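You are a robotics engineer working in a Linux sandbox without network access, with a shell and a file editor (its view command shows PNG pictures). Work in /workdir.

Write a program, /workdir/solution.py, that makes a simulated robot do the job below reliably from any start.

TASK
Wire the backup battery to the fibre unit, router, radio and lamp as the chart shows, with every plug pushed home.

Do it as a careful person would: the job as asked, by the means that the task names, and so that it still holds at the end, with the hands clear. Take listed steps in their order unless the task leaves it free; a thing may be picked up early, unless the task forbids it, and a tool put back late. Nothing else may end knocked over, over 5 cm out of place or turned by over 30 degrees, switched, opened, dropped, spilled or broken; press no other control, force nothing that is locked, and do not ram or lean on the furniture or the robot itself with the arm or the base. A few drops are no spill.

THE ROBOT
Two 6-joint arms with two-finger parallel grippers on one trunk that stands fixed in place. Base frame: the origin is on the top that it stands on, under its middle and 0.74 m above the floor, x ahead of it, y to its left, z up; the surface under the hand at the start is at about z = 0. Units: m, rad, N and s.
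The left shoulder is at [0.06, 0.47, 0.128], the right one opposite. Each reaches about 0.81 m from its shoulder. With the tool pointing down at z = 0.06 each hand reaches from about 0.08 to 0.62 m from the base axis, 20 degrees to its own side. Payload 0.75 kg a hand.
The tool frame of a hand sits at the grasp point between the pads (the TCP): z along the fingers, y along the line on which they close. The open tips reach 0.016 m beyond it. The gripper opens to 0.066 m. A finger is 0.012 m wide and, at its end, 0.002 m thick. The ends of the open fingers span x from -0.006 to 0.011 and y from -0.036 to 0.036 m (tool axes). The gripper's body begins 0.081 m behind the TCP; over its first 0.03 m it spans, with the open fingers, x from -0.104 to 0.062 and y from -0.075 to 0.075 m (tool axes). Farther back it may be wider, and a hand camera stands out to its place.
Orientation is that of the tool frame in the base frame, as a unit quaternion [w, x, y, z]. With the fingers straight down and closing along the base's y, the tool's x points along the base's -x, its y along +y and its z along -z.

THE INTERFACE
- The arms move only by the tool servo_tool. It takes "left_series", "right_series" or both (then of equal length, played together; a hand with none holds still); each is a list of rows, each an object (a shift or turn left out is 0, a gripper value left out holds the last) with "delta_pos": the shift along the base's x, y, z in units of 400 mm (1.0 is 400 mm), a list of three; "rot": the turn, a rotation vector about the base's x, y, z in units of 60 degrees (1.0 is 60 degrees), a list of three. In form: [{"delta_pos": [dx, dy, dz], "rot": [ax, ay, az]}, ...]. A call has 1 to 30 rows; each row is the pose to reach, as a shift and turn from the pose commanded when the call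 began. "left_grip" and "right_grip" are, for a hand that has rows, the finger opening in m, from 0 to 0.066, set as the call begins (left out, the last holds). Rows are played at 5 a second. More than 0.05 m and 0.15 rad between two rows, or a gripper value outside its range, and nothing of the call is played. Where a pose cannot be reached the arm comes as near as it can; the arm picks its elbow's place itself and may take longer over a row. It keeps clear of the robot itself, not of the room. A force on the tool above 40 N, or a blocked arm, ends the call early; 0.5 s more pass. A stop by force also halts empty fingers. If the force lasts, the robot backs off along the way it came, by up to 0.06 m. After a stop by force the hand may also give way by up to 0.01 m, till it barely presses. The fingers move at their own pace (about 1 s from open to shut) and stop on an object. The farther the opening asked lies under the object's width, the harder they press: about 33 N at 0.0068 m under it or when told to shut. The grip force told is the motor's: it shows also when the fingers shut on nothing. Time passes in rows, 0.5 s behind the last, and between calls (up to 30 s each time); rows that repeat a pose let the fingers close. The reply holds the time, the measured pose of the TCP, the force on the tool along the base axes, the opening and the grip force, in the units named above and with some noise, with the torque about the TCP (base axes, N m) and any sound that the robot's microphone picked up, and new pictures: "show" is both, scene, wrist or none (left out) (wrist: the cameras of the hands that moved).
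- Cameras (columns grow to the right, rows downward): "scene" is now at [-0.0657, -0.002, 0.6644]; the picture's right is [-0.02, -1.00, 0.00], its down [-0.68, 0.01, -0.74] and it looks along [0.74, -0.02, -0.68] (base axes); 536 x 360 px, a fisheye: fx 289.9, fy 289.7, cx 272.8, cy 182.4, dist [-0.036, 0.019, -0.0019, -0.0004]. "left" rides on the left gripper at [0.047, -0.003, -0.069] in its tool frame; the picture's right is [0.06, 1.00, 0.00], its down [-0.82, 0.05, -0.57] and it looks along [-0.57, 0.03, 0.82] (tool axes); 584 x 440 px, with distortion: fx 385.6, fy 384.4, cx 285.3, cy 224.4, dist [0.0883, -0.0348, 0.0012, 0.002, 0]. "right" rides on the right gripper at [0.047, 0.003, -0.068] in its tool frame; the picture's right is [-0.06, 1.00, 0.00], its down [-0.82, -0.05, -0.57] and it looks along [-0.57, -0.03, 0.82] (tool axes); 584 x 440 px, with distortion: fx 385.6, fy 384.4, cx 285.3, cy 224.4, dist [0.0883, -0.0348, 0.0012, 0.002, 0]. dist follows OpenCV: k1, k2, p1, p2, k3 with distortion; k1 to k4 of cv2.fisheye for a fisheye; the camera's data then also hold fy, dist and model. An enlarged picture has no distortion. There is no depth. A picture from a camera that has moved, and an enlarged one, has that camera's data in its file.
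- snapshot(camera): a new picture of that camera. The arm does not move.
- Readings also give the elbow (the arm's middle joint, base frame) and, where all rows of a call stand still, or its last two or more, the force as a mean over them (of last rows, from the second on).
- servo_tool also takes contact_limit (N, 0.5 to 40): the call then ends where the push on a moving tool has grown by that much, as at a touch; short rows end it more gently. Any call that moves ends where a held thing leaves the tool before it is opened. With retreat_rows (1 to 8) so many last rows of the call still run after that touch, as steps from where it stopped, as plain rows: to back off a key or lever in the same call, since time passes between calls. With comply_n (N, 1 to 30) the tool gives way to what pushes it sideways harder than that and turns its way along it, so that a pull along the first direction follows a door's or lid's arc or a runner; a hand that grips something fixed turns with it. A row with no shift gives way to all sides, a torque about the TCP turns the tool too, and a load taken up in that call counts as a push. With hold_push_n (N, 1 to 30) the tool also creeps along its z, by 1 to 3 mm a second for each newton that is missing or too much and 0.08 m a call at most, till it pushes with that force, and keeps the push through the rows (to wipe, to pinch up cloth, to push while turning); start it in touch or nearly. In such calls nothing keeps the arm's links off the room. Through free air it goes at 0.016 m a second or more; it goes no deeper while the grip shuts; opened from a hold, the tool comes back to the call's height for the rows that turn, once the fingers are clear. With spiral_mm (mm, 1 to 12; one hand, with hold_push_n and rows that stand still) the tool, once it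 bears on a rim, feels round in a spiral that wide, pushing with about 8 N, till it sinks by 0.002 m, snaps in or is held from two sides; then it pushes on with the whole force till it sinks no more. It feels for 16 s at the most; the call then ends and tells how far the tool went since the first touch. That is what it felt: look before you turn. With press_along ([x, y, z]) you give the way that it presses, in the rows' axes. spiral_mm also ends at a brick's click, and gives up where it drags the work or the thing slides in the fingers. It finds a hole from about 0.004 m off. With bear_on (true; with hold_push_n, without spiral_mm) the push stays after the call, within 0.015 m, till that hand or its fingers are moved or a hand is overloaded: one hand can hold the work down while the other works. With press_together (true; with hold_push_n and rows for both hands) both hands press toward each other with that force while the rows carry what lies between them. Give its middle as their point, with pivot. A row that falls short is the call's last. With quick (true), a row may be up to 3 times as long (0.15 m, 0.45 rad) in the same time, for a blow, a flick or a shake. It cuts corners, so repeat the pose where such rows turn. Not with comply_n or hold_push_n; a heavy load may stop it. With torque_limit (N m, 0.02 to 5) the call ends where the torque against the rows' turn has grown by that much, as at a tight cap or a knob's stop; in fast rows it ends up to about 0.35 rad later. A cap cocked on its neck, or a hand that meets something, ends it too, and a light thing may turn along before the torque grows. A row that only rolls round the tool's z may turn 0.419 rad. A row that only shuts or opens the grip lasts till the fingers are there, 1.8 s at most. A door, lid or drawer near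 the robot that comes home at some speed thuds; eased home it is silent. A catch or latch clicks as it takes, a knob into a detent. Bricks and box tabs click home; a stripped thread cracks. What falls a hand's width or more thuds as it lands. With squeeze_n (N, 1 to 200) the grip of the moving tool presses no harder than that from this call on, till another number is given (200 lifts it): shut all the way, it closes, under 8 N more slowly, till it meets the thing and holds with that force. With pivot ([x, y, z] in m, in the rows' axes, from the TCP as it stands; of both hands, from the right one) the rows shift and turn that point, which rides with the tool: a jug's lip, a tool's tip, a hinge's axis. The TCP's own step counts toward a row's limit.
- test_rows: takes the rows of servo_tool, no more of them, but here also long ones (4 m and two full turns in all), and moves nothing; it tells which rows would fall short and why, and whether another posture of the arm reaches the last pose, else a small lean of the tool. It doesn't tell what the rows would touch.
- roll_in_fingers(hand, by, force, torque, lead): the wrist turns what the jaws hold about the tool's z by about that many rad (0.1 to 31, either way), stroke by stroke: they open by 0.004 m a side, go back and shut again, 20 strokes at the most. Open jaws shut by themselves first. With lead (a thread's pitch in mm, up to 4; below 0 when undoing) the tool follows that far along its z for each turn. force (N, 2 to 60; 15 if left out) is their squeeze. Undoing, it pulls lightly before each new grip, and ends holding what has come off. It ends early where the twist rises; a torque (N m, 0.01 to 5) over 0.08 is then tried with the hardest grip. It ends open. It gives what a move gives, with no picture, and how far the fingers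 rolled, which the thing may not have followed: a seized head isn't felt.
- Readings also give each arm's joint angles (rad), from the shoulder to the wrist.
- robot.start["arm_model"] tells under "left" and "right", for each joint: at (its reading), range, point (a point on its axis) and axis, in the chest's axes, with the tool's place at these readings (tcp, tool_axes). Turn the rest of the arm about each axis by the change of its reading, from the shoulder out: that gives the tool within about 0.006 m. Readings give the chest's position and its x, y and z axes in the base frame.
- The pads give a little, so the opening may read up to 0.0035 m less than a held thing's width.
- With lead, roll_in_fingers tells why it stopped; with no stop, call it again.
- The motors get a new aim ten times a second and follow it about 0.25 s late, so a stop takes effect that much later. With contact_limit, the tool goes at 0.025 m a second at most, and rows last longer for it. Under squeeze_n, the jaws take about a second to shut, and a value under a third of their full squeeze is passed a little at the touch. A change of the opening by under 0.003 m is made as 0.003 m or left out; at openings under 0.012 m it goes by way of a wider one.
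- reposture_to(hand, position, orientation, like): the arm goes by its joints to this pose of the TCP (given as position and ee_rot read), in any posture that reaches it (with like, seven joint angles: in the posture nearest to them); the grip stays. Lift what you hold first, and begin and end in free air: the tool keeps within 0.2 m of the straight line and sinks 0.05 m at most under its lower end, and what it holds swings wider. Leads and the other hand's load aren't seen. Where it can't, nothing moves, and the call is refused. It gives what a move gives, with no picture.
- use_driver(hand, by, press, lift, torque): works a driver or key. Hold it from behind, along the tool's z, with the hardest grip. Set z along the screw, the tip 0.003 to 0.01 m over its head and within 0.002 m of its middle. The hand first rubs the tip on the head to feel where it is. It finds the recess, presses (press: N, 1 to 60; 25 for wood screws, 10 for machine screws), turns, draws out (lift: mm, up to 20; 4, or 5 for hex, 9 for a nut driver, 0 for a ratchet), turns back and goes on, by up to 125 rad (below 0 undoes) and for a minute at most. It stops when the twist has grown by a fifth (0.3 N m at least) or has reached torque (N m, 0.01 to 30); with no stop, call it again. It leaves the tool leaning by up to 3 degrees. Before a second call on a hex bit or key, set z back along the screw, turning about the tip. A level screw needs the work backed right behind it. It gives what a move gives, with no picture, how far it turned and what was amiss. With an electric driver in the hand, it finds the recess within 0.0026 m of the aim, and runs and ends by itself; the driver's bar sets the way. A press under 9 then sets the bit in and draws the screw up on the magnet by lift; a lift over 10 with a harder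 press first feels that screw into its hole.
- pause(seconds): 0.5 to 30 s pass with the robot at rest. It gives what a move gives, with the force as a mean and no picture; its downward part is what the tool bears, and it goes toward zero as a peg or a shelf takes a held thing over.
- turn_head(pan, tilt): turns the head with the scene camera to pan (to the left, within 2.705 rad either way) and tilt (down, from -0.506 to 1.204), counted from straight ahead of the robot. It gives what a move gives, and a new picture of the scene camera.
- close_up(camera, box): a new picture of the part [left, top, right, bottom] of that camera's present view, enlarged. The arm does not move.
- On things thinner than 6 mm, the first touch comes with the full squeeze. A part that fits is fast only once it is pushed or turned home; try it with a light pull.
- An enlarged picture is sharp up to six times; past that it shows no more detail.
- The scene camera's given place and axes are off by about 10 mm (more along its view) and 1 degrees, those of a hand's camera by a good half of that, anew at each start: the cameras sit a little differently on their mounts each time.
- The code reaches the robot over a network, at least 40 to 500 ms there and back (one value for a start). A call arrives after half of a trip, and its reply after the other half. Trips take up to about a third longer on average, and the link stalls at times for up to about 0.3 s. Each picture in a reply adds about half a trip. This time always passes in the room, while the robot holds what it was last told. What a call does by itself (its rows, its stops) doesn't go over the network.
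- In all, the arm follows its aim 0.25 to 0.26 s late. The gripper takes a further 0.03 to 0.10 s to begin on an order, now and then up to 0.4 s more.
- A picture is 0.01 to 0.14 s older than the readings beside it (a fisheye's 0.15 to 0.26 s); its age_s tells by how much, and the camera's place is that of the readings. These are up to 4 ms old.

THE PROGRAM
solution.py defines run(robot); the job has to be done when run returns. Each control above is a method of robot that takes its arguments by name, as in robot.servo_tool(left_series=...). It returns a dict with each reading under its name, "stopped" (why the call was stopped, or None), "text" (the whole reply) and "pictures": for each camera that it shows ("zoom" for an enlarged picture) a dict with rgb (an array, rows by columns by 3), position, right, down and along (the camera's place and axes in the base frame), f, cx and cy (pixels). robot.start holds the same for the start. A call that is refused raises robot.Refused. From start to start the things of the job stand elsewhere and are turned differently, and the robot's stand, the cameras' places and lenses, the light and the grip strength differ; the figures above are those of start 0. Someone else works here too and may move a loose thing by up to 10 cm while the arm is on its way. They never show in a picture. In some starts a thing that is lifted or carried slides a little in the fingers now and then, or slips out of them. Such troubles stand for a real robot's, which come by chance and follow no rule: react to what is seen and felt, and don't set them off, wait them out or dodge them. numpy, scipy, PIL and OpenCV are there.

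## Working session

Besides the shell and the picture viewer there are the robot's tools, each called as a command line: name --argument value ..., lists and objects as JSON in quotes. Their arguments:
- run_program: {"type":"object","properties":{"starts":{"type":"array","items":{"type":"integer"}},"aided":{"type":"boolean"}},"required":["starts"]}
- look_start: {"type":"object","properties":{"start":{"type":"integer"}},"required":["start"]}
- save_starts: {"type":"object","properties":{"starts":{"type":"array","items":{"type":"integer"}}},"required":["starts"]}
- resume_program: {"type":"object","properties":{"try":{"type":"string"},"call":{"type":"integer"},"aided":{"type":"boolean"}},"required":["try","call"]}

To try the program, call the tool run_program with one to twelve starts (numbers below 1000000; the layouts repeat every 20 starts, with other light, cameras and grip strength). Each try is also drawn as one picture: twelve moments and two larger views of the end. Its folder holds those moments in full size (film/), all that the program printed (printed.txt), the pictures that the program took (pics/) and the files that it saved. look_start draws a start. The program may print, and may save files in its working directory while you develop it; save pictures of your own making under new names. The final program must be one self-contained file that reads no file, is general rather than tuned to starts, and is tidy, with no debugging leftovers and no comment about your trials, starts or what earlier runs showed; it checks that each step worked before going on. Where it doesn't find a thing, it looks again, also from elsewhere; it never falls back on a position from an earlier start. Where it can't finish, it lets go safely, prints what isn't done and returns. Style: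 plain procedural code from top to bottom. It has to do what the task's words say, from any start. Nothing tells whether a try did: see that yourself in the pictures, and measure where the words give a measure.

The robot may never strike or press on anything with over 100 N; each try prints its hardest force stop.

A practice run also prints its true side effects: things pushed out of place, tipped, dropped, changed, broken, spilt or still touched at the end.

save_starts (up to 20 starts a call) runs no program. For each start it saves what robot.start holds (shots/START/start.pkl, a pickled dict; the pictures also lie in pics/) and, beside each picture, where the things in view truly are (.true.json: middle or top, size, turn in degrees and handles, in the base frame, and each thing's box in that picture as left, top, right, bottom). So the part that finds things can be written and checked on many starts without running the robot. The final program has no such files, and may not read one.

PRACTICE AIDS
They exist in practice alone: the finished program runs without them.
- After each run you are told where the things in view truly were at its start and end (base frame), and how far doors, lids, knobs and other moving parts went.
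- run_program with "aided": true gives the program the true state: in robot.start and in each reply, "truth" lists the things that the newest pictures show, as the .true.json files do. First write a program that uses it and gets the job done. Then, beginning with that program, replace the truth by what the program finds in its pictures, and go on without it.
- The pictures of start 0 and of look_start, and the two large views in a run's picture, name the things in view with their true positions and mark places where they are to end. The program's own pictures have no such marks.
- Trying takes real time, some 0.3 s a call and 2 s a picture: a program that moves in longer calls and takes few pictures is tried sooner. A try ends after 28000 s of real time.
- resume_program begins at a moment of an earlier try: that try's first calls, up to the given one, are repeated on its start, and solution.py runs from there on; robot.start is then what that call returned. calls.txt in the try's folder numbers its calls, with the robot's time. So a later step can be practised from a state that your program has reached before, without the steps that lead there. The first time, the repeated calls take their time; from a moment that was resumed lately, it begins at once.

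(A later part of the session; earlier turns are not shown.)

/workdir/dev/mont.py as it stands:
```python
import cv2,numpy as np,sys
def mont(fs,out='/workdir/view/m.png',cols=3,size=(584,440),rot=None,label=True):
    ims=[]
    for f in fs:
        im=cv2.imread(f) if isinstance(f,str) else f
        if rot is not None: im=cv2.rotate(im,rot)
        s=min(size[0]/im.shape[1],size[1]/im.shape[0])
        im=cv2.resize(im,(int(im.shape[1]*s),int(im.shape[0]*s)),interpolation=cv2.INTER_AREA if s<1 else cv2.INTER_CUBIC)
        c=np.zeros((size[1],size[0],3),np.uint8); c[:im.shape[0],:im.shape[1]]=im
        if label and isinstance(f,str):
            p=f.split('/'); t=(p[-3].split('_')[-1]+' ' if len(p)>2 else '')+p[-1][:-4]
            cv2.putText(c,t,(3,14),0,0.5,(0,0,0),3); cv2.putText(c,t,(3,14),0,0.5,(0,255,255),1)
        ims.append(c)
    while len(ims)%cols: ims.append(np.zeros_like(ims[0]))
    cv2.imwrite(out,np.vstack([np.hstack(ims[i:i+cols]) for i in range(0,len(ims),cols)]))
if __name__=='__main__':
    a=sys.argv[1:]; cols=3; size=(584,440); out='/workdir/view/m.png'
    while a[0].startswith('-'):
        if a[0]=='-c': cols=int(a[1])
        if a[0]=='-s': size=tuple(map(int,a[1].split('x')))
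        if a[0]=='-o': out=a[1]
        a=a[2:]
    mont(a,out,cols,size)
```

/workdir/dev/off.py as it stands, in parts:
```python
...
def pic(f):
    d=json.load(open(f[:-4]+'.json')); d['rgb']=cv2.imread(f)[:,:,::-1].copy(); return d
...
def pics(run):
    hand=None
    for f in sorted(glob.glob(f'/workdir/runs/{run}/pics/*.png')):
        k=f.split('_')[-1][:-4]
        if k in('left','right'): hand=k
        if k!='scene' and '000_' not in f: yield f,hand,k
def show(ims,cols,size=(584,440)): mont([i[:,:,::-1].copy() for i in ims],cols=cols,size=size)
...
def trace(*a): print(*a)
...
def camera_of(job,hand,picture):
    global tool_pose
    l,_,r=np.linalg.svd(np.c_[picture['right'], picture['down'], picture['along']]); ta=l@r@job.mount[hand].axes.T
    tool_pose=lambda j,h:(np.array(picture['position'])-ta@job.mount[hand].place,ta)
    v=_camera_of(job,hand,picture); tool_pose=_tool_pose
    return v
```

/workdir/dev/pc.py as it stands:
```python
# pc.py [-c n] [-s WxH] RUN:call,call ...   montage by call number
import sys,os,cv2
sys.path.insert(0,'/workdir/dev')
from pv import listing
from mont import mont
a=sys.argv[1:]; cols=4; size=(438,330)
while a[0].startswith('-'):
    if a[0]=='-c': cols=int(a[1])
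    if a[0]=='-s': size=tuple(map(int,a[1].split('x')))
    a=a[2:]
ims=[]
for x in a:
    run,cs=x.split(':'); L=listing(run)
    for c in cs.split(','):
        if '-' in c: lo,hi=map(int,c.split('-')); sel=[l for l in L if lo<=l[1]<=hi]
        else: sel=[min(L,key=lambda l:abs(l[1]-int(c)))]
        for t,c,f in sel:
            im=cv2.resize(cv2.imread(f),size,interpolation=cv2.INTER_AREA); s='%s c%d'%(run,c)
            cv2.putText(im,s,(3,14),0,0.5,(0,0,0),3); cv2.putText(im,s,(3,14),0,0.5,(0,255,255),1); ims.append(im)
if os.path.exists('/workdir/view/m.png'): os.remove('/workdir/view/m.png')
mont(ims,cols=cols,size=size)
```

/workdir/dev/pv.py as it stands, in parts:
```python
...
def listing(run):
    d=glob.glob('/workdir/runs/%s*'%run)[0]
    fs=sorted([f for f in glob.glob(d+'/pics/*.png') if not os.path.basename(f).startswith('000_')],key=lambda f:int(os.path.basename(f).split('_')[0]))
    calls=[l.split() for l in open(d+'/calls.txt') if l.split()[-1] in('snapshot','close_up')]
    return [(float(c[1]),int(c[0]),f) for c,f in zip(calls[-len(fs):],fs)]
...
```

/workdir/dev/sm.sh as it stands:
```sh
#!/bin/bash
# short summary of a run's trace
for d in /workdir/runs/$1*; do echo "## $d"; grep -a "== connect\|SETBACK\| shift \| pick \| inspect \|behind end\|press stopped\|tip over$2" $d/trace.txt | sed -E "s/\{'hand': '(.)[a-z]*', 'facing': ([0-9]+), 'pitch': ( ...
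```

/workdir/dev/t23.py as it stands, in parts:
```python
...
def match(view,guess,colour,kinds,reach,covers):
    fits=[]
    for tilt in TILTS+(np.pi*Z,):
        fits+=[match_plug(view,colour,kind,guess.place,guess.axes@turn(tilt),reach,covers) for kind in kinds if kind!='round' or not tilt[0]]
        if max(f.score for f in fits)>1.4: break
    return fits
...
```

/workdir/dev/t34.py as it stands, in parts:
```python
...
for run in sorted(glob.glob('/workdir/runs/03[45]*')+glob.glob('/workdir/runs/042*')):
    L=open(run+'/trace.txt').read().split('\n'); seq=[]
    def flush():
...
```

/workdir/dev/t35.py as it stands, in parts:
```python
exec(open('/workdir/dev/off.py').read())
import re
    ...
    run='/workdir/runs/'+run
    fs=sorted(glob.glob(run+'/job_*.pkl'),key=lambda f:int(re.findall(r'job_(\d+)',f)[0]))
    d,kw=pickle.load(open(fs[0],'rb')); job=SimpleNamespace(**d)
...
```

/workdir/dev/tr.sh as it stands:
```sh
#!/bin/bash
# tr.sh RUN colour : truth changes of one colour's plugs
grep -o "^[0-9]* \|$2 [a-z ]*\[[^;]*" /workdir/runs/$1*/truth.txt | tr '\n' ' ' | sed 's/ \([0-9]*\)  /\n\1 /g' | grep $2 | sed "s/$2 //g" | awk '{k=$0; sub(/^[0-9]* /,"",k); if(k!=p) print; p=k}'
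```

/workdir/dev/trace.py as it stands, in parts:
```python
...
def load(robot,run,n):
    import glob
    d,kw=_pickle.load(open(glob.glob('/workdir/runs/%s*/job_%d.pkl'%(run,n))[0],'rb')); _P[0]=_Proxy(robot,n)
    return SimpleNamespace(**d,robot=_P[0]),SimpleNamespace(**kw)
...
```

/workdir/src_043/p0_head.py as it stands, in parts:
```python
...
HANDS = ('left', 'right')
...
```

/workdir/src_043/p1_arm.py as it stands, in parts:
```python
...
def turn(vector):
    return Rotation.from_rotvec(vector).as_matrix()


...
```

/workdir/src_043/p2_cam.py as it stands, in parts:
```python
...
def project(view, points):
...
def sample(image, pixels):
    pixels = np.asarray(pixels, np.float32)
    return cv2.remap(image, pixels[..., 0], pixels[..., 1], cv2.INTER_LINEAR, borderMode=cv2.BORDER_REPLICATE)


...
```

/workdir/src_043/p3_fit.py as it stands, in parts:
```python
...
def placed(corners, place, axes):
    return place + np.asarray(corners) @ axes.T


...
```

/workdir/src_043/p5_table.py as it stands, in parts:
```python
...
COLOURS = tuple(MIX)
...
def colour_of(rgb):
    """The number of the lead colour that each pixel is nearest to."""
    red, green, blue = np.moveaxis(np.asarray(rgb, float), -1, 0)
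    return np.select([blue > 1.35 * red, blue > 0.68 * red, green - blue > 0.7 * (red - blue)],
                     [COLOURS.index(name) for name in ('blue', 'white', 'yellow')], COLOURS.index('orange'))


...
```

```bash
cd /workdir && cat > dev/t36.py <<'E'
exec(open('/workdir/dev/off.py').read())
import re
def facing_sign(view, plug):
    line = np.outer(np.linspace(0.017, 0.028, 12), X)
    behind, before = (np.mean(colour_of(sample(view.smooth, project(view, placed(side * line, plug.place, plug.axes))[None])) == COLOURS.index(plug.colour)) for side in (-1, 1))
    return behind - before
rows=[]
for s in range(40,50):
    run='043_start%d'%s; L={c:f for t,c,f in listing(run)}
    fs=sorted(glob.glob('/workdir/runs/'+run+'/job_*.pkl'),key=lambda f:int(re.findall(r'job_(\d+)',f)[0]))
    d,kw=pickle.load(open(fs[0],'rb')); job=SimpleNamespace(**d)
    hand=None; H={}
    for c,f in sorted(L.items()):
        k=f.split('_')[-1][:-4]
        if k in HANDS: hand=k
        H[c]=hand
    for l in open('/workdir/runs/'+run+'/trace.txt'):
        m=re.match(r'(\d+) \d+ recognise (\w+) (\w+) (\S+) (\S+) lead \S+ \[(.*?)\] bearing (\S+) tilt \[(\S+) (\S+)\]',l)
        if not m: continue
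        c=int(m[1]); sc=float(m[4]); sh=float(m[5])
        if sh<0.5 or sc<0.85: continue
        v=camera_of(job,H[c],pic(L[c]))
        pl=SimpleNamespace(colour=m[2],kind=m[3],place=np.array(m[6].split(),float),axes=turn(Z*np.radians(float(m[7])))@turn(-Y*np.radians(float(m[8]))))
        a=facing_sign(v,pl); rows.append((s,c,m[2],m[3],sc,a))
        if a<0.25:
            im=v.rgb.copy(); p=project(v,placed([[0,0,0],[0.028,0,0]],pl.place,pl.axes)).astype(int); cv2.arrowedLine(im,tuple(p[0]),tuple(p[1]),(255,0,255),4)
            cv2.putText(im,'%d c%d %.2f'%(s,c,a),(5,40),0,1.3,(0,255,0),3); rows[-1]+=(im,)
for col in COLOURS:
    a=np.array([r[5] for r in rows if r[2]==col]); print(col,np.histogram(a,np.arange(-1.05,1.2,0.2))[0])
ims=[r[6] for r in sorted(rows,key=lambda r:r[5]) if len(r)>6 and r[5]>-0.65]
print(len(ims)); show(ims[:48],8,(200,150))
E
python3 dev/t36.py
```

```text
Traceback (most recent call last):
  File "/workdir/dev/t36.py", line 22, in <module>
    v=camera_of(job,H[c],pic(L[c]))
                    ~^^^
KeyError: 371
```

View /workdir/view/m.png

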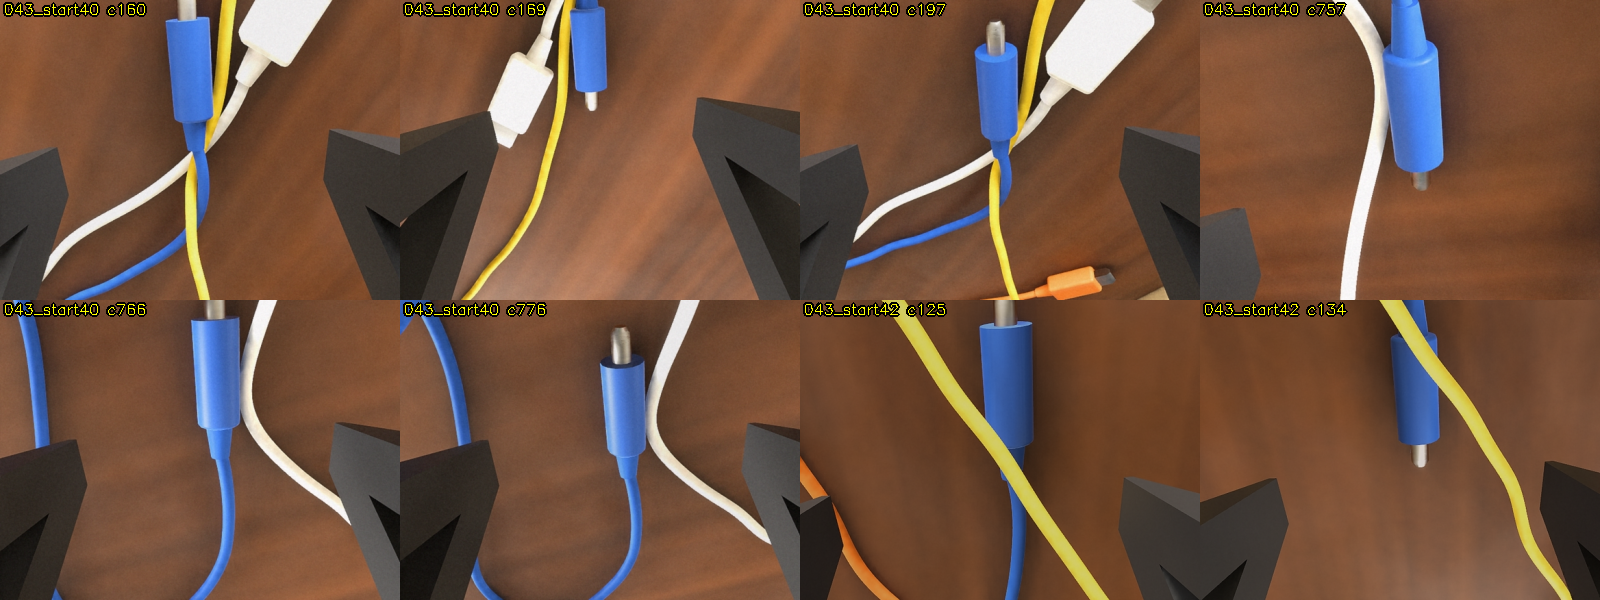

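```bash
cd /workdir && for s in 40 41 42 43 44 45 46 47 48 49; do echo $s $(ls runs/043_start$s/pics/*.png | grep -vc 000_) $(grep -c "snapshot\|close_up" runs/043_start$s/calls.txt) $(wc -l < runs/043_start$s/calls.txt) $(tail -1 runs/043_start$s/trace.txt | cut -d' ' -f1); done; sed -n 368,374p runs/043_start41/calls.txt; grep "^37[01] " runs/043_start4*/trace.txt | cut -c1-100
```

```text
40 384 385 997 992
41 473 473 1265 1260
42 474 474 1325 1320
43 457 457 1117 1112
44 449 449 1270 1271
45 348 348 926 921
46 310 310 749 744
47 341 341 858 853
48 303 303 718 713
49 448 448 1205 1200
368 638.8 s servo_tool
369 638.9 s close_up
370 641.2 s servo_tool
371 641.2 s close_up
372 643.3 s servo_tool
373 643.4 s close_up
374 645.2 s servo_tool
runs/043_start41/trace.txt:371 641  sight 0.9409 miss [-7.537 0.2714 -0.8049] gap 17.86 [0.1325 0.07
runs/043_start42/trace.txt:371 662 held 0.931 [0.3375 0.050 11.84] [-22.56 -0.158 13.95] [-0.2799 5.
runs/043_start43/trace.txt:371 645  sight 0.9226 miss [-3.998 -0.2621 0.5895] gap 12.18 [-0.2301 -0.
runs/043_start44/trace.txt:370 788 look left -0.015 [[0.2913 -0.1829 1.562] [0.3493 -0.1099 1.499] [
runs/043_start44/trace.txt:371 788 recognise orange round 1.368 0.7745 lead 0.4527 [0.35 -0.1139 -0.
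runs/043_start46/trace.txt:370 581  behind 14 [5.654 -1.205 1.322] [3.85 -0.701] [18.6 -3.7 -0.5]
runs/043_start46/trace.txt:371 583  behind 17 [5.754 -0.8995 1.335] [4.862 -1.177] [26 -4.8 -0.1]
runs/043_start47/trace.txt:370 580 == connect USB B 580.1
runs/043_start48/trace.txt:370 610  hole 0.8483
runs/043_start48/trace.txt:370 610  sight 0.9733 miss [-19.6 -0.2064 0.065] gap 28.55 [0.038 -0.1505
runs/043_start48/trace.txt:371 610 held 0.9543 [-0.9362 0.011 13.02] [-22.94 -0.1222 19.7] [-0.8476 
```

```bash
cd /workdir && ls runs/043_start40/pics | grep png | sed -n '1,12p' | tr '\n' ' '; cat runs/043_start40/pics/010*json; echo; grep -v "servo_tool\|snapshot\|close_up\|reposture" runs/043_start4[04]/calls.txt | head; grep -n "efus" runs/043_start4*/trace.txt | head -5; awk '{ if ($1!=NR) {print NR, $0; exit}}' runs/043_start44/calls.txt; grep SETBACK runs/043_start44/trace.txt | cut -c1-120
```

```text
000_left.png 000_right.png 000_scene.png 007_zoom.png 014_zoom.png 021_left.png 023_zoom.png 026_zoom.png 028_zoom.png 035_zoom.png 037_zoom.png 039_zoom.png 
82 199 SETBACK the yellow plug cannot be taken this way
202 440 SETBACK the blue plug cannot be taken this way
211 461 SETBACK the blue plug cannot be taken this way
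227 500 SETBACK the fingers missed the blue plug
242 536 SETBACK the blue plug cannot be taken this way
252 563 SETBACK the blue plug cannot be taken this way
362 778 SETBACK no loose orange plug is in sight
652 1322 SETBACK the white plug cannot be taken this way
658 1332 SETBACK the white plug cannot be taken this way
906 1825 SETBACK no loose blue plug is in sight
973 1989 SETBACK the right arm stopped: stopped in row 13 (right hand): the arm was blocked; the commanded pose is now t
996 2050 SETBACK the right arm stopped: stopped in row 13 (right hand): the arm was blocked; the commanded pose is now t
1012 2084 SETBACK the yellow plug cannot be taken this way
1028 2124 SETBACK the fingers missed the yellow plug
1040 2151 SETBACK the yellow plug cannot be taken this way
1050 2177 SETBACK the yellow plug is no longer where it was
1065 2211 SETBACK the yellow plug is no longer where it was
1079 2241 SETBACK the yellow plug is no longer where it was
1104 2298 SETBACK the right arm stopped: stopped in row 12 (right hand): the arm was blocked; the commanded pose is now 
1224 2574 SETBACK no loose white plug is in sightcat: 'runs/043_start40/pics/010*json': No such file or directory
```

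```bash
cd /workdir && python3 - <<'E'
import glob,os
for s in (40,41,44):
    d='runs/043_start%d'%s
    n=sorted(int(os.path.basename(f).split('_')[0]) for f in glob.glob(d+'/pics/*.png'))[3:]
    c=[int(l.split()[0]) for l in open(d+'/calls.txt') if l.split()[-1] in('snapshot','close_up')]
    diff=[(a,b) for a,b in zip(n,c)]
    ch=[];p=None
    for a,b in diff:
        if a-b!=p: ch.append((a,b)); p=a-b
    print(s,len(n),len(c),ch[:8],ch[-2:],len(ch))
E
sed -n 1,8p runs/043_start40/calls.txt
```

```text
40 385 385 [(7, 5), (14, 10), (21, 15), (26, 19), (35, 26), (42, 32), (51, 39), (57, 43)] [(969, 906), (1036, 972)] 52
41 473 473 [(7, 5), (14, 10), (21, 15), (26, 19), (31, 23), (38, 28), (45, 34), (52, 39)] [(1220, 1150), (1293, 1222)] 56
44 449 449 [(7, 5), (14, 10), (21, 15), (29, 21), (37, 27), (42, 31), (49, 36), (54, 40)] [(1223, 1152), (1279, 1207)] 58
1 2.6 s reposture_to
2 5.1 s reposture_to
3 9.8 s servo_tool
4 11.4 s servo_tool
5 11.5 s close_up
6 16.5 s servo_tool
7 17.3 s reposture_to
8 22.0 s servo_tool
```

```bash
cd /workdir && sed -i 's/        if sh<0.5 or sc<0.85: continue/        if sh<0.5 or sc<0.85 or c not in L or (s==44 and c>330): continue/' dev/t36.py && python3 dev/t36.py; awk '$1>=325 && $1<=372' runs/043_start44/trace.txt | cut -c1-150; sed -n 335,360p runs/043_start44/calls.txt | tr '\n' ';'
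```

```text
blue [13  3  2  1  7  3  6 12 21 50 85]
yellow [ 0  0  0  0  2  8 11 13 20 22 68]
orange [ 0  0  0  0  3 10 18 41 29  4 16]
white [ 2  0  4  1  5 22 17 51 89 43  9]
77
325 699 == connect 12 V 698.7
327 701 inspect 12 V {'hand': 'right', 'facing': 180, 'pitch': 18, 'roll': 0, 'lean': 10, 'cost': np.float64(32.467917075728515)} 0.9512 [9.759 0.086 
328 701  sight 0.9859 miss [9.759 -0.2551 -0.6473] gap 0.2132 [-0.011 0.6247 -1.493] at [266.8 -40.77 41.94] [-0.1765 -2.207 -0.8258] F [-4.1 -4.4 1.3
333 717 look left 0.2851 [[0.2863 0.1571 1.344] [0.2873 0.1871 1.311] [0.2863 0.2181 1.293] [0.2853 0.2481 1.169] [0.2843 0.2781 1.137]]
334 717 recognise orange round 0.6997 0.4226 lead 0.3421 [0.3112 0.2783 0.070] bearing -88.22 tilt [1.256 0.2123] 11
335 717 recognise orange round 0.8189 0.7437 lead 0.4357 [0.2877 0.2411 0.012] bearing 92.31 tilt [-2.411 -0.3635] 11
336 717 recognise orange round 0.7806 0.7309 lead 0.2033 [0.2875 0.2221 0.010] bearing 87.21 tilt [9.412 -0.3059] 11
338 726 look left 0.1351 [[0.2883 0.1071 1.419] [0.2913 -0.022 1.377] [0.2863 0.1731 1.283] [0.2863 0.2041 1.264] [0.2873 0.1371 1.21] [0.2853 0.2341 
339 726 recognise orange round 0.6654 0.4217 lead 0.285 [0.3187 0.1113 0.081] bearing 89.52 tilt [4.181 0.086] 11
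340 726 recognise orange round 0.537 0.4224 lead 0.1412 [0.3193 0.2061 0.087] bearing -88.08 tilt [1.402 -1.039] 11
341 726 recognise orange round 0.7368 0.6434 lead 0.147 [0.2804 0.2003 -0.006] bearing 89.19 tilt [5.008 -0.1643] 11
343 737 look left 0.4351 []
345 742 look left -0.015 [[0.2863 -0.019 1.297] [0.2853 0.059 1.222] [0.2833 0.1261 1.185] [0.2863 0.012 1.17]]
346 742 recognise orange round 0.817 0.7676 lead 0.3924 [0.265 0.134 -0.035] bearing -89.5 tilt [-1.525 0.1232] 11
347 742 recognise orange round 0.837 0.788 lead 0.4081 [0.2653 0.054 -0.038] bearing 91.26 tilt [-0.1705 -0.8296] 11
348 742 recognise orange round 0.8137 0.7734 lead 0.2726 [0.2654 0.001 -0.040] bearing 91.4 tilt [-0.4026 -0.6606] 11
350 752 look left 0.2101 [[0.2873 0.1111 1.435] [0.2913 0.043 1.387] [0.2873 0.1931 1.274] [0.2873 0.2241 1.258] [0.2863 0.2631 1.232] [0.2893 0.1411 
351 752 recognise orange round 0.641 0.3955 lead 0.2159 [0.3198 0.1335 0.081] bearing 91.96 tilt [-1.967 -0.9931] 11
352 752 recognise orange round 0.7431 0.4418 lead 0.3626 [0.3171 0.2564 0.080] bearing -89.95 tilt [-2.512 0.8006] 11
353 752 recognise orange round 0.831 0.7281 lead 0.3519 [0.2902 0.2208 0.014] bearing 90.9 tilt [0.6251 -0.060] 11
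355 761 look left 0.3601 []
357 766 look left 0.060 [[0.2893 -0.020 1.351] [0.2863 0.1031 1.293] [0.2853 0.1411 1.232] [0.2833 0.1981 1.214] [0.2883 0.030 1.192]]
358 766 recognise orange round 0.7637 0.674 lead 0.1281 [0.2788 0.2033 -0.004] bearing 89.86 tilt [3.712 0.5645] 11
359 766 recognise orange round 0.8268 0.754 lead 0.3716 [0.2879 0.1442 0.014] bearing 87.88 tilt [8.157 0.379] 11
360 766 recognise orange round 0.6814 0.4104 lead 0.3277 [0.3097 0.104 0.063] bearing 88.41 tilt [7.065 -0.2954] 11
362 778 look left 0.5101 []
362 778 SETBACK no loose orange plug is in sight
368 783 == connect USB B 783.4
370 788 look left -0.015 [[0.2913 -0.1829 1.562] [0.3493 -0.1099 1.499] [0.2873 -0.019 1.275] [0.2903 -0.1529 1.267] [0.2853 0.1281 1.24] [0.2853 0.07
371 788 recognise orange round 1.368 0.7745 lead 0.4527 [0.35 -0.1139 -0.005] bearing -175.1 tilt [-9.672 -0.888] 11
372 788 recognise orange round 0.8807 0.7346 lead 0.1799 [0.2885 -0.1854 0.003] bearing -82.04 tilt [15.28 -0.3428] 11
335 720.6 s close_up;336 722.4 s close_up;337 726.5 s servo_tool;338 726.9 s snapshot;339 728.2 s close_up;340 730.0 s close_up;341 731.8 s close_up;342 736.7 s servo_tool;343 737.1 s snapshot;344 742.1 s servo_tool;345 742.7 s snapshot;346 744.0 s close_up;347 745.9 s close_up;348 747.8 s close_up;349 752.0 s servo_tool;350 752.4 s snapshot;351 753.7 s close_up;352 755.5 s close_up;353 757.2 s close_up;354 761.4 s servo_tool;355 761.8 s snapshot;356 766.1 s servo_tool;357 766.5 s snapshot;358 767.8 s close_up;359 769.5 s close_up;360 771.5 s close_up;
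```

View /workdir/view/m.png

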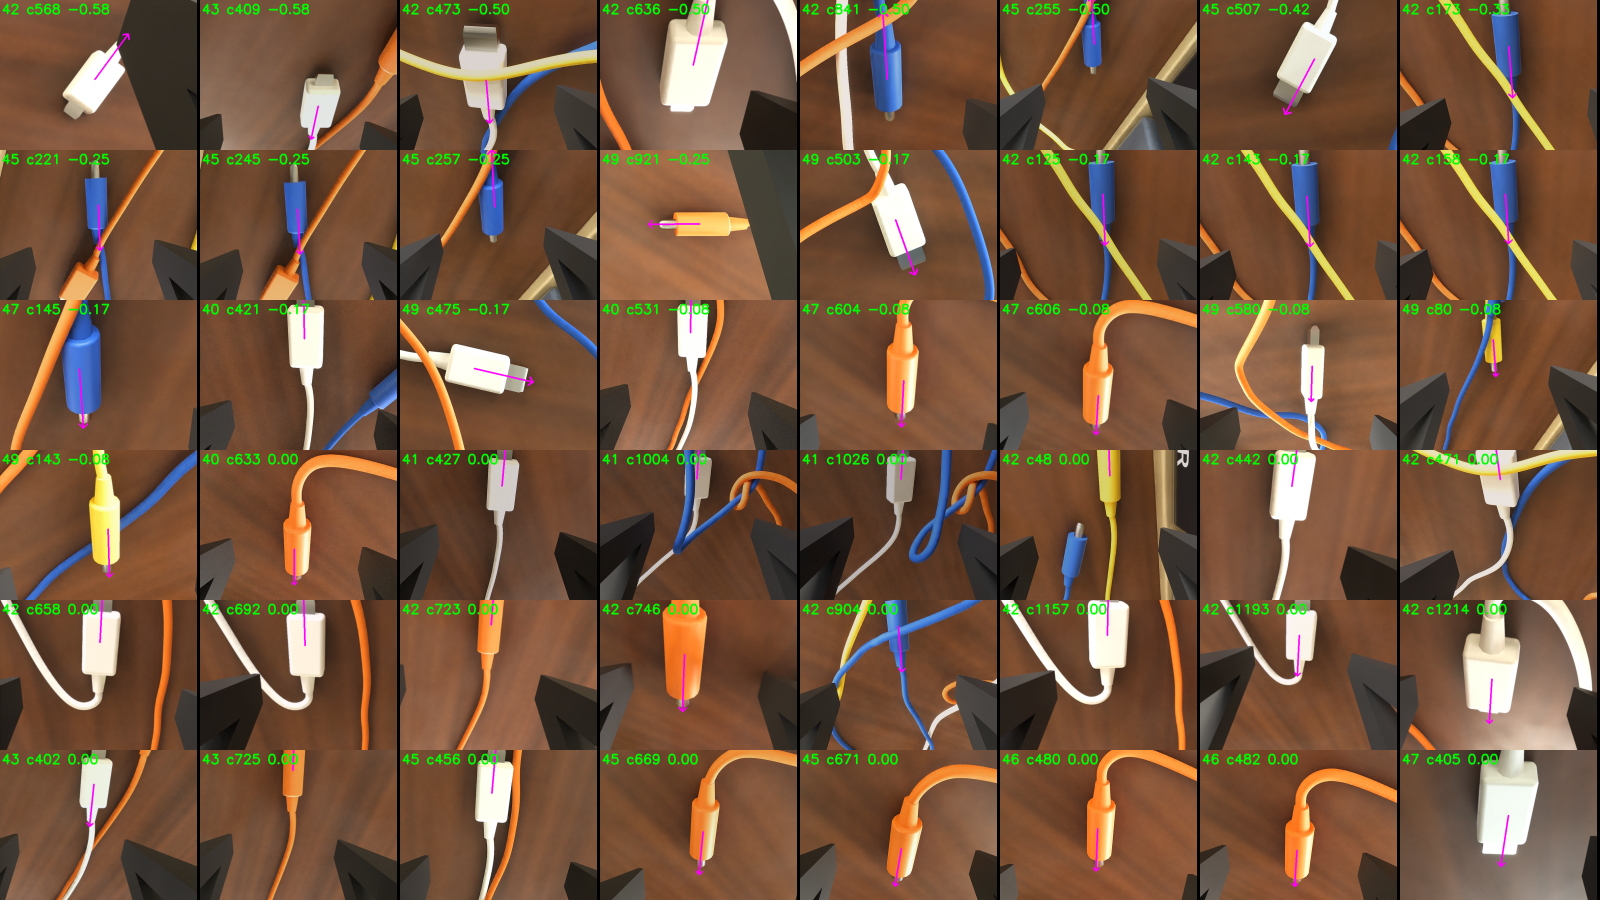

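```bash
cd /workdir && dev/sm.sh 043_start41 | grep -v "inspect\|== connect" | cut -c1-125 | head -90
```

```text
## /workdir/runs/043_start41
46 92 shift [0.355 -0.140 0.005] -92.21 to [0.412 -0.472 0.006] 170 r f0 p0 r0
49 96 pick yellow round r f0 p0 r-20 [0.353 -0.135 0.007] -91.26 -0.009 [0 4] [0 4]
72 144 pick yellow round r f180 p18 r0 [0.397 -0.143 0.005] 110.1 -0.005 [0 56] [0 0]
123 198 shift [0.421 -0.150 0.007] -77.63 to [0.412 -0.392 0.006] 170 r f0 p0 r0
126 202 pick blue round r f0 p0 r0 [0.420 -0.144 0.007] -77.27 0.000 [0 0] [0 0]
151 253 pick blue round r f180 p18 r0 [0.434 -0.037 0.004] 90.96 -0.005 [50 56] [13 0]
151 253 SETBACK the blue plug cannot be taken this way
157 264 shift [0.434 -0.037 0.004] 90.96 to [0.427 0.076 0.006] -145 r f0 p20 r-10
161 275 pick blue round r f0 p0 r0 [0.436 -0.036 0.006] 90.42 0.008 [0 59] [0 0]
185 319 pick blue round l f180 p18 r0 [0.426 0.086 0.008] -150.9 -0.005 [1 0] [1 0]
235 375 shift [0.343 0.165 0.008] 102.4 to [0.412 0.527 0.006] -170 l f0 p0 r0
238 380 pick orange round l f0 p0 r30 [0.346 0.159 0.008] 103 0.008 [0 0] [0 0]
261 431 pick orange flat l f180 p18 r0 [0.509 0.129 0.008] -91.02 -0.005 [67 0] [10 0]
261 431 SETBACK the orange plug cannot be taken this way
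266 440 shift [0.509 0.129 0.008] -91.02 to [0.397 0.195 0.005] -145 l f0 p0 r0
270 451 pick orange flat l f0 p0 r0 [0.508 0.128 0.003] -91.84 -0.005 [62 0] [4 0]
290 491 pick orange flat {'hand': 'left', 'facing': 180, 'pitch': 18, 'roll': np.float64(22.5), 'lean': 0, 'cost': np.float64
290 491 SETBACK the orange plug cannot be taken this way
295 501 shift [0.402 0.193 0.013] -146.8 to [0.427 0.135 0.005] -120 l f0 p0 r0
300 513 pick orange flat l f0 p0 r0 [0.400 0.192 0.010] -147.4 0.004 [0 0] [0 0]
320 554 pick orange flat {'hand': 'left', 'facing': 180, 'pitch': 18, 'roll': np.float64(15.0), 'lean': 0, 'cost': np.float64
320 554 SETBACK the orange plug cannot be taken this way
325 563 shift [0.431 0.156 0.012] -140.8 to [0.427 0.120 0.005] -95 l f0 p0 r0
329 572 pick orange flat l f0 p0 r0 [0.432 0.154 -0.002] -141 -0.005 [0 0] [0 0]
349 614 pick orange flat {'hand': 'left', 'facing': 180, 'pitch': 18, 'roll': np.float64(22.5), 'lean': 0, 'cost': np.float64
392 656 press stopped 20 : the arm was blocked; the commanded pose 
412 684 press stopped 20 : the arm was blocked; the commanded pose 
412 684  behind end [11.03 -0.460 1.307] [4.8 -4.3 1.9]
424 699 shift [0.549 0.398 0.005] 63.36 to [0.457 0.432 0.005] -170 l f0 p0 r0
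427 702 pick white small l f0 p0 r0 [0.552 0.398 0.006] 63.36 -0.005 [0 0] [0 0]
450 751 pick white flat l f180 p18 r0 [0.463 0.122 0.008] -135.6 -0.005 [0 0] [0 0]
490 790 press stopped 17 : the arm was blocked; the commanded pose 
504 806 shift [0.452 0.437 0.006] 120.5 to [0.427 0.23 0.005] -145 l f0 p0 r0
508 813 pick white small l f0 p0 r0 [0.455 0.434 0.007] 120.6 -0.005 [0 0] [0 0]
528 854 pick white small l f180 p26 r0 [0.426 0.225 0.009] -145.3 -0.005 [0 0] [0 0]
581 914 pick orange round l f180 p22 r0 [0.415 0.529 0.005] 115.7 -0.005 [0 0] [0 0]
649 1019 SETBACK the blue plug is no longer where it was
664 1050 shift [0.422 0.050 0.016] 126 to [0.397 -0.11 0.006] 145 r f0 p0 r0
668 1060 pick blue round r f0 p0 r-10 [0.424 0.044 0.014] 124.2 -0.005 [3 0] [3 0]
676 1075 SETBACK the right arm stopped: : the arm was blocked; the commanded pose is now the measured one
697 1115 shift [0.424 -0.048 0.007] -53.1 to [0.427 -0.179 0.006] 120 r f180 p0 r0
701 1125 pick blue round r f180 p-20 r0 [0.424 -0.046 0.013] -53.83 0.008 [0 31] [0 24]
710 1145 SETBACK the right arm stopped: : the arm was blocked; the commanded pose is now the measured one
721 1162 shift [0.465 -0.219 0.010] 101.8 to [0.427 -0.179 0.006] 95 r f0 p0 r0
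726 1174 pick blue round r f0 p0 r0 [0.463 -0.214 0.006] 103 -0.009 [0 0] [0 0]
746 1213 pick blue round r f180 p18 r0 [0.421 -0.178 0.005] 136.8 -0.005 [0 0] [0 0]
797 1267 shift [0.442 -0.428 0.009] -133.1 to [0.427 -0.324 0.006] 145 r f0 p0 r0
801 1275 pick yellow round r f0 p0 r0 [0.442 -0.423 0.007] -132.3 -0.009 [0 0] [0 0]
822 1317 pick yellow round r f180 p18 r0 [0.421 -0.321 0.007] 135.7 -0.005 [0 0] [0 0]
891 1402 press stopped 17 : the arm was blocked; the commanded pose 
891 1402  behind end [8.524 -1.462 0.741] [0.9 -0.1 -0.2]
910 1426 shift [0.398 -0.008 0.011] -146.9 to [0.412 0.155 0.005] -120 l f0 p0 r0
914 1434 pick white small l f0 p-10 r10 [0.403 -0.015 0.010] -146.1 0.008 [0 13] [0 12]
920 1444 SETBACK the fingers missed the white plug
929 1463 shift [0.395 0.002 0.010] -145.1 to [0.427 0.229 0.005] -95 l f0 p0 r0
933 1471 pick white small l f0 p-20 r10 [0.397 -0.005 0.010] 34.38 0.000 [0 62] [0 1]
933 1471 SETBACK the white plug cannot be taken this way
939 1486 shift [0.397 -0.005 0.010] 34.38 to [0.412 0.080 0.005] -145 r f0 p20 r-10
946 1501 pick white small r f0 p0 r10 [0.406 -0.006 0.016] -143.2 0.000 [0 55] [0 15]
946 1501 SETBACK the white plug cannot be taken this way
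955 1520 shift [0.406 -0.006 0.016] -143.2 to [0.412 0.155 0.005] -120 l f0 p0 r0
959 1529 pick white small l f0 p-10 r10 [0.396 -0.004 0.009] 34.45 0.000 [0 78] [0 30]
959 1529 SETBACK the white plug cannot be taken this way
965 1542 shift [0.396 -0.004 0.009] 34.45 to [0.412 0.155 0.005] -95 l f180 p0 r0
970 1556 pick white small l f180 p-20 r10 [0.398 -0.005 0.011] -145.5 0.000 [76 0] [4 0]
970 1556 SETBACK the white plug cannot be taken this way
977 1575 shift [0.398 -0.005 0.011] -145.5 to [0.412 0.155 0.005] -145 l f0 p0 r0
981 1584 pick white small l f0 p-10 r10 [0.397 -0.005 0.010] -145.3 -0.009 [76 0] [20 0]
989 1603 SETBACK the left arm stopped: : the arm was blocked; the commanded pose is now the measured one
999 1624 shift [0.426 0.051 0.009] -126.5 to [0.427 0.229 0.005] -120 l f0 p0 r0
1004 1633 pick white small l f0 p0 r0 [0.427 0.045 0.011] -126.2 -0.009 [0 0] [0 0]
1012 1649 SETBACK the left arm stopped: : the arm was blocked; the commanded pose is now the measured one
1022 1671 shift [0.435 0.058 0.010] -113.8 to [0.427 0.229 0.005] -95 l f0 p0 r0
1026 1680 pick white small l f0 p0 r0 [0.437 0.052 0.010] -113.9 -0.005 [0 0] [0 0]
1034 1695 SETBACK the left arm stopped: : the arm was blocked; the commanded pose is now the measured one
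1044 1718 shift [0.401 0.104 0.009] -115.3 to [0.427 0.229 0.005] -145 l f0 p0 r0
1048 1728 pick white small l f0 p0 r-10 [0.402 0.097 0.009] 65.16 0.000 [1 114] [1 35]
1048 1728 SETBACK the white plug cannot be taken this way
1054 1742 shift [0.402 0.097 0.009] 65.16 to [0.427 0.229 0.005] -120 l f0 p0 r0
1057 1747 pick white small l f0 p0 r10 [0.403 0.098 0.010] -115.2 0.000 [0 0] [0 0]
1057 1747 SETBACK the white plug cannot be taken this way
1097 1814 press stopped 20 : the force on the tool passed its limit a
1097 1814  behind end [9.327 -0.669 0.918] [1.4 -1 0.3]
1112 1832 shift [0.400 0.103 0.009] -115.4 to [0.427 0.229 0.005] -95 l f0 p0 r0
1116 1841 pick white small l f0 p0 r-10 [0.402 0.097 0.009] 65 0.000 [3 119] [3 34]
1116 1841 SETBACK the white plug cannot be taken this way
1122 1855 shift [0.402 0.097 0.009] 65 to [0.427 0.229 0.005] -145 l f0 p0 r0
1125 1860 pick white small l f0 p0 r10 [0.403 0.098 0.010] -115.3 0.000 [0 0] [0 0]
1125 1860 SETBACK the white plug cannot be taken this way
```

```bash
cd /workdir && dev/tr.sh 043_start41 blue | awk '$1<700' | cut -c1-110 | awk 'NR%2==0' | head -40; python3 dev/pc.py -c 4 -s 440x330 043_start41:44,121,150,233,259,422,448,660
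```

```text
2 round [0.458, 0.378, 0.006] y-8 t90 h12 round [0.391, -0.109, 0.006] y172 t90 h13
58 round [0.453, 0.351, 0.006] y-5 t90 h13 round [0.416, -0.14, 0.006] y-170 t90 h13
132 round [0.453, 0.35, 0.006] y-5 t90 h13 round [0.416, -0.14, 0.006] y-168 t90 h13
134 round [0.433, -0.035, 0.006] y1 t90 h13 round [0.52, -0.514, 0.076] y-168 t91 h15
137 round [0.433, -0.033, 0.006] y0 t90 h13 round [0.508, -0.407, 0.046] y79 t89 h15
139 round [0.433, -0.033, 0.006] y0 t90 h13 round [0.415, -0.391, 0.01] y79 t89 h15
165 round [0.432, -0.03, 0.006] y1 t90 h13 round [0.415, -0.393, 0.007] y77 t87 h16
167 round [0.431, -0.03, 0.006] y-1 t90 h15 round [0.415, -0.393, 0.007] y76 t87 h16
169 round [0.481, 0.116, 0.063] y132 t55 h42 round [0.478, -0.29, 0.006] y147 t90 h13
171 round [0.43, 0.078, 0.023] y127 t69 h32 round [0.478, -0.29, 0.006] y147 t90 h13
173 round [0.427, 0.088, 0.007] y120 t88 h16 round [0.478, -0.29, 0.006] y146 t90 h13
192 round [0.428, 0.087, 0.042] y121 t88 h15 round [0.478, -0.29, 0.006] y146 t90 h13
197 round [0.37, 0.006, 0.043] y90 t90 h15 round [0.48, -0.292, 0.006] y146 t90 h17
202 round [0.356, 0.006, 0.043] y89 t89 h15 round [0.479, -0.292, 0.006] y145 t90 h17
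206 round [0.346, 0.004, 0.044] y89 t89 h16 round [0.479, -0.292, 0.006] y145 t90 h17
210 round [0.338, 0.005, 0.043] y89 t89 h15 round [0.478, -0.292, 0.006] y145 t90 h17
216 round [0.329, 0.005, 0.042] y89 t89 h15 round [0.478, -0.292, 0.006] y144 t90 h16
222 round [0.329, 0.005, 0.042] y90 t89 h15 round [0.478, -0.292, 0.006] y144 t90 h16
246 round [0.329, 0.005, 0.042] y91 t89 h15 round [0.506, 0.008, 0.006] y160 t90 h18
248 round [0.329, 0.005, 0.042] y91 t90 h15 round [0.524, 0.101, 0.006] y177 t90 h18
250 round [0.329, 0.005, 0.042] y91 t90 h13 round [0.529, 0.086, 0.006] y178 t90 h18
276 round [0.329, 0.005, 0.042] y91 t90 h13 round [0.527, 0.087, 0.007] y177 t93 h20
278 round [0.329, 0.005, 0.042] y91 t90 h13 round [0.624, 0.314, 0.014] y-100 t58 h40
280 round [0.329, 0.005, 0.042] y91 t90 h13 round [0.503, 0.172, 0.006] y-136 t90 h16
307 round [0.329, 0.005, 0.042] y91 t90 h15 round [0.496, 0.17, 0.014] y-148 t58 h36
309 round [0.329, 0.005, 0.042] y91 t91 h15 round [0.511, 0.12, 0.01] y-144 t73 h26
311 round [0.329, 0.005, 0.042] y91 t91 h15 round [0.513, 0.118, 0.007] y-150 t85 h19
335 round [0.329, 0.005, 0.042] y91 t91 h15 round [0.513, 0.119, 0.007] y-154 t86 h19
337 round [0.329, 0.005, 0.042] y91 t91 h15 round [0.511, 0.311, 0.017] y-102 t48 h43
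339 round [0.329, 0.005, 0.042] y91 t91 h15 round [0.495, 0.106, 0.008] y-137 t82 h19
341 round [0.329, 0.005, 0.042] y91 t91 h15 round [0.499, 0.104, 0.007] y-149 t85 h19
356 round [0.329, 0.005, 0.042] y91 t91 h15 round [0.491, 0.107, 0.015] y-159 t55 h38
361 round [0.329, 0.005, 0.042] y91 t91 h15 round [0.454, 0.049, 0.017] y175 t49 h43
370 round [0.329, 0.005, 0.042] y91 t91 h15 round [0.452, 0.051, 0.017] y-164 t55 h40
374 round [0.329, 0.005, 0.042] y91 t91 h15 round [0.446, 0.053, 0.016] y-153 t59 h39
380 round [0.329, 0.005, 0.042] y91 t91 h15 round [0.427, 0.045, 0.015] y-165 t54 h40
386 round [0.329, 0.005, 0.042] y91 t91 h15 round [0.426, 0.046, 0.015] y-165 t54 h40
395 round [0.329, 0.005, 0.042] y90 t91 h15 round [0.426, 0.046, 0.016] y-165 t52 h40
407 round [0.329, 0.005, 0.042] y90 t91 h15 round [0.427, 0.044, 0.013] y-160 t62 h34
409 round [0.329, 0.005, 0.042] y90 t91 h15 round [0.426, 0.044, 0.015] y-166 t53 h40
```

View /workdir/runs/043_start41/film.png

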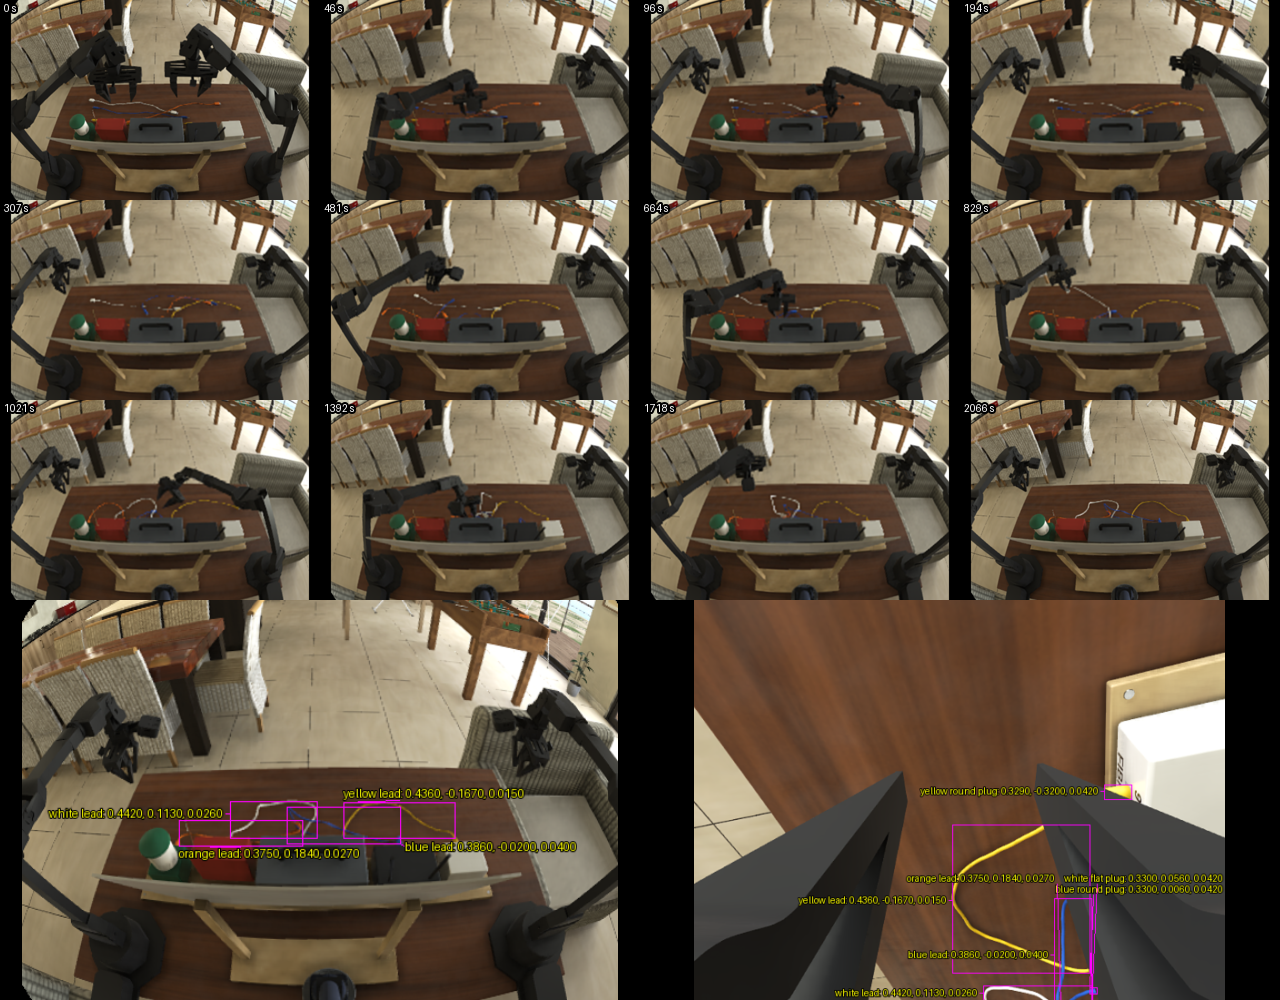

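```bash
cd /workdir && for s in 42 43 46 49; do echo "== $s"; grep -a -B3 "SETBACK.*\(no longer\|sits badly\|does not find\|left the tool\|not get down\|missed\)" runs/043_start$s/trace.txt | grep -av "^--\|== connect\| hole\|trail\| look " | sed -E "s/\{'hand': '(.)[a-z]*', 'facing': ([0-9]+), 'pitch': (-?[0-9]+), 'roll': ([^,}]+)[^}]*\}/\1 f\2 p\3 r\4/" | cut -c1-150; done
```

```text
== 42
310 558  sight 0.9682 miss [-18.8 -0.2993 2.608] gap 24.72 [-0.094 0.1852 0.2593] at [314.9 9.547 51.26] [-2.146 3.381 0.48] F [-5.8 8.4 -0.8]
311 558 held 0.9248 [-1.105 0.098 11.66] [-24.04 0.129 13.35] [-0.7186 4.221 -0.051] 0.016
311 558 SETBACK the orange plug sits badly in the fingers
471 835 pick white flat r f0 p20 r10 [0.5224 -0.029 -0.000] -82.84 -0.009 [0 53] [0 18]
473 838 recognise white flat 0.856 0.8142 lead 0.856 [0.5245 -0.027 0.001] bearing 96.93 tilt [0.1979 2.21] 7
476 845  down [-1.516 -5.32 -6.357] 0.013
477 847 SETBACK the fingers missed the white plug
599 1060 recognise white small 1.547 0.99 lead 0.3022 [0.3851 0.131 0.006] bearing -147.9 tilt [2.831 1.05] 2
602 1067 recognise white small 0.7742 0.7044 lead 0.7742 [0.3949 0.1172 0.006] bearing -149.1 tilt [10.79 6.963] 7
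603 1067 recognise white small 0.7193 0.7271 lead 0.7193 [0.4008 0.1251 0.020] bearing -145.1 tilt [-16.3 3.965] 7
603 1067 SETBACK the white plug is no longer where it was
675 1235 recognise white small 1.643 0.9946 lead 0.371 [0.4297 0.2069 0.001] bearing -98.03 tilt [1.944 -2.918] 2
678 1242 recognise white small 0.692 0.7154 lead 0.692 [0.457 0.1789 -0.004] bearing -97.12 tilt [5.047 -18.77] 7
679 1242 recognise white small 0.3224 0.3296 lead 0.3224 [0.4282 0.2072 -0.012] bearing -94.45 tilt [-0.9995 0.6059] 7
679 1242 SETBACK the white plug is no longer where it was
1174 2139 recognise white small 1.644 0.991 lead 0.3706 [0.4199 0.1771 0.002] bearing -119.1 tilt [3.934 -1.559] 2
1177 2146 recognise white small 0.8409 0.7519 lead 0.8409 [0.4372 0.1511 -0.000] bearing -119.8 tilt [9.483 -1.489] 7
1178 2146 recognise white small 0.4008 0.5464 lead 0.4008 [0.4367 0.1685 0.010] bearing -117.5 tilt [-2.959 84.94] 7
1178 2146 SETBACK the white plug is no longer where it was
== 43
544 865 held 0.9143 [1.09 -0.092 16.29] [-17.32 -0.088 25.31] [1.15 26.09 -0.2773] 0.016
545 865  sight 0.98 miss [0.6974 -0.1582 0.5013] gap 4.783 [0.1226 0.7476 0.3854] at [319 228.8 54.51] [-1.534 2.026 4.407] F [26 1.8 0.7]
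545 865 drive 14 [5 -4.106] False slid -0.036
649 1102 recognise white small 1.508 0.9136 lead 0.4124 [0.4051 0.2141 0.011] bearing -105.1 tilt [1.787 -7.201] 2
652 1109 recognise white small 0.6631 0.5381 lead 0.6631 [0.4233 0.1874 -0.014] bearing 70.44 tilt [-3.751 -13.01] 7
653 1109 recognise white small 0.6475 0.3324 lead 0.6475 [0.4214 0.2189 0.004] bearing 79.8 tilt [-1.788 2.605] 7
653 1109 SETBACK the white plug is no longer where it was
708 1232 pick white small l f180 p26 rnp.float64(30.0) [0.4095 0.2129 0.019] -102.2 -0.005 [0 0] [0 0]
710 1237 recognise white small 0.3767 0.4725 lead 0.3767 [0.4073 0.1956 0.011] bearing -96.72 tilt [7.343 -50.3] 7
713 1244  down [-0.6612 -0.058 -16.59] 0.027
713 1244 SETBACK the fingers do not get down beside the white plug
958 1640 recognise white small 1.216 0.8938 lead 0.2925 [0.3896 0.2209 0.013] bearing -96.92 tilt [25.81 -40.38] 14
960 1645 shift [0.3896 0.2209 0.013] -96.92 to [0.4711 0.2707 0.005] -120 l f0 p0 r0
966 1662 recognise white small 0.4985 0.359 lead 0.4985 [0.409 0.2322 0.051] bearing -92.91 tilt [-0.1066 86.23] 7
966 1662 SETBACK the white plug is no longer where it was
== 46
389 610 recognise white small 1.593 0.9657 lead 1.593 [0.4351 0.4686 0.007] bearing 110.8 tilt [-0.1332 -0.7176] 1
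392 616  down [-0.1079 -2.388 -0.1644] 0.019
397 628 SETBACK the left arm stopped: stopped in row 9 (left hand): the held thing left the tool; the commanded pose is now the measured one
== 49
495 911  sight 0.9557 miss [-17.72 -0.4637 -0.8499] gap 27.79 [-0.5492 0.2711 -0.573] at [315.7 54.05 43.97] [-2.324 -0.2828 0.1053] F [10.1 -13.6 -1.
496 911 held 0.886 [-15.89 1.847 11.78] [-38.62 5.165 12.96] [-1.238 3.032 -8.266] 0.015
496 911 SETBACK the white plug sits badly in the fingers
575 1095 shift [0.4166 0.101 0.015] 168.7 to [0.4272 0.144 0.005] -120 l f0 p0 r0
579 1103 recognise white flat 0.6519 0.4716 lead 0.6519 [0.4269 0.100 0.005] bearing 170.1 tilt [-15.11 -3.245] 7
580 1103 recognise white flat 0.9883 0.7843 lead 0.9883 [0.4433 0.099 -0.038] bearing -10.19 tilt [15.01 -0.9453] 7
580 1103 SETBACK the white plug is no longer where it was
625 1212 recognise white small 1.049 0.8192 lead 0.010 [0.4228 0.1039 0.019] bearing -146.7 tilt [26.71 1.979] 14
631 1227 recognise white flat 0.635 0.3211 lead 0.635 [0.4327 0.059 -0.002] bearing -160.3 tilt [-2.065 -12.7] 7
632 1227 recognise white flat 0.4163 0.4851 lead 0.4163 [0.4405 0.1103 0.029] bearing -147.8 tilt [-18.5 0.8678] 7
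632 1227 SETBACK the white plug is no longer where it was
763 1529 pick white flat l f180 p14 r0 [0.4134 0.094 0.013] 169.7 -0.005 [0 0] [0 0]
765 1532 recognise white flat 1.119 0.938 lead 1.119 [0.4142 0.095 0.012] bearing 169.7 tilt [-25.53 1.627] 7
768 1538  down [0.3619 2.004 -7.473] 0.027
768 1538 SETBACK the fingers do not get down beside the white plug
```

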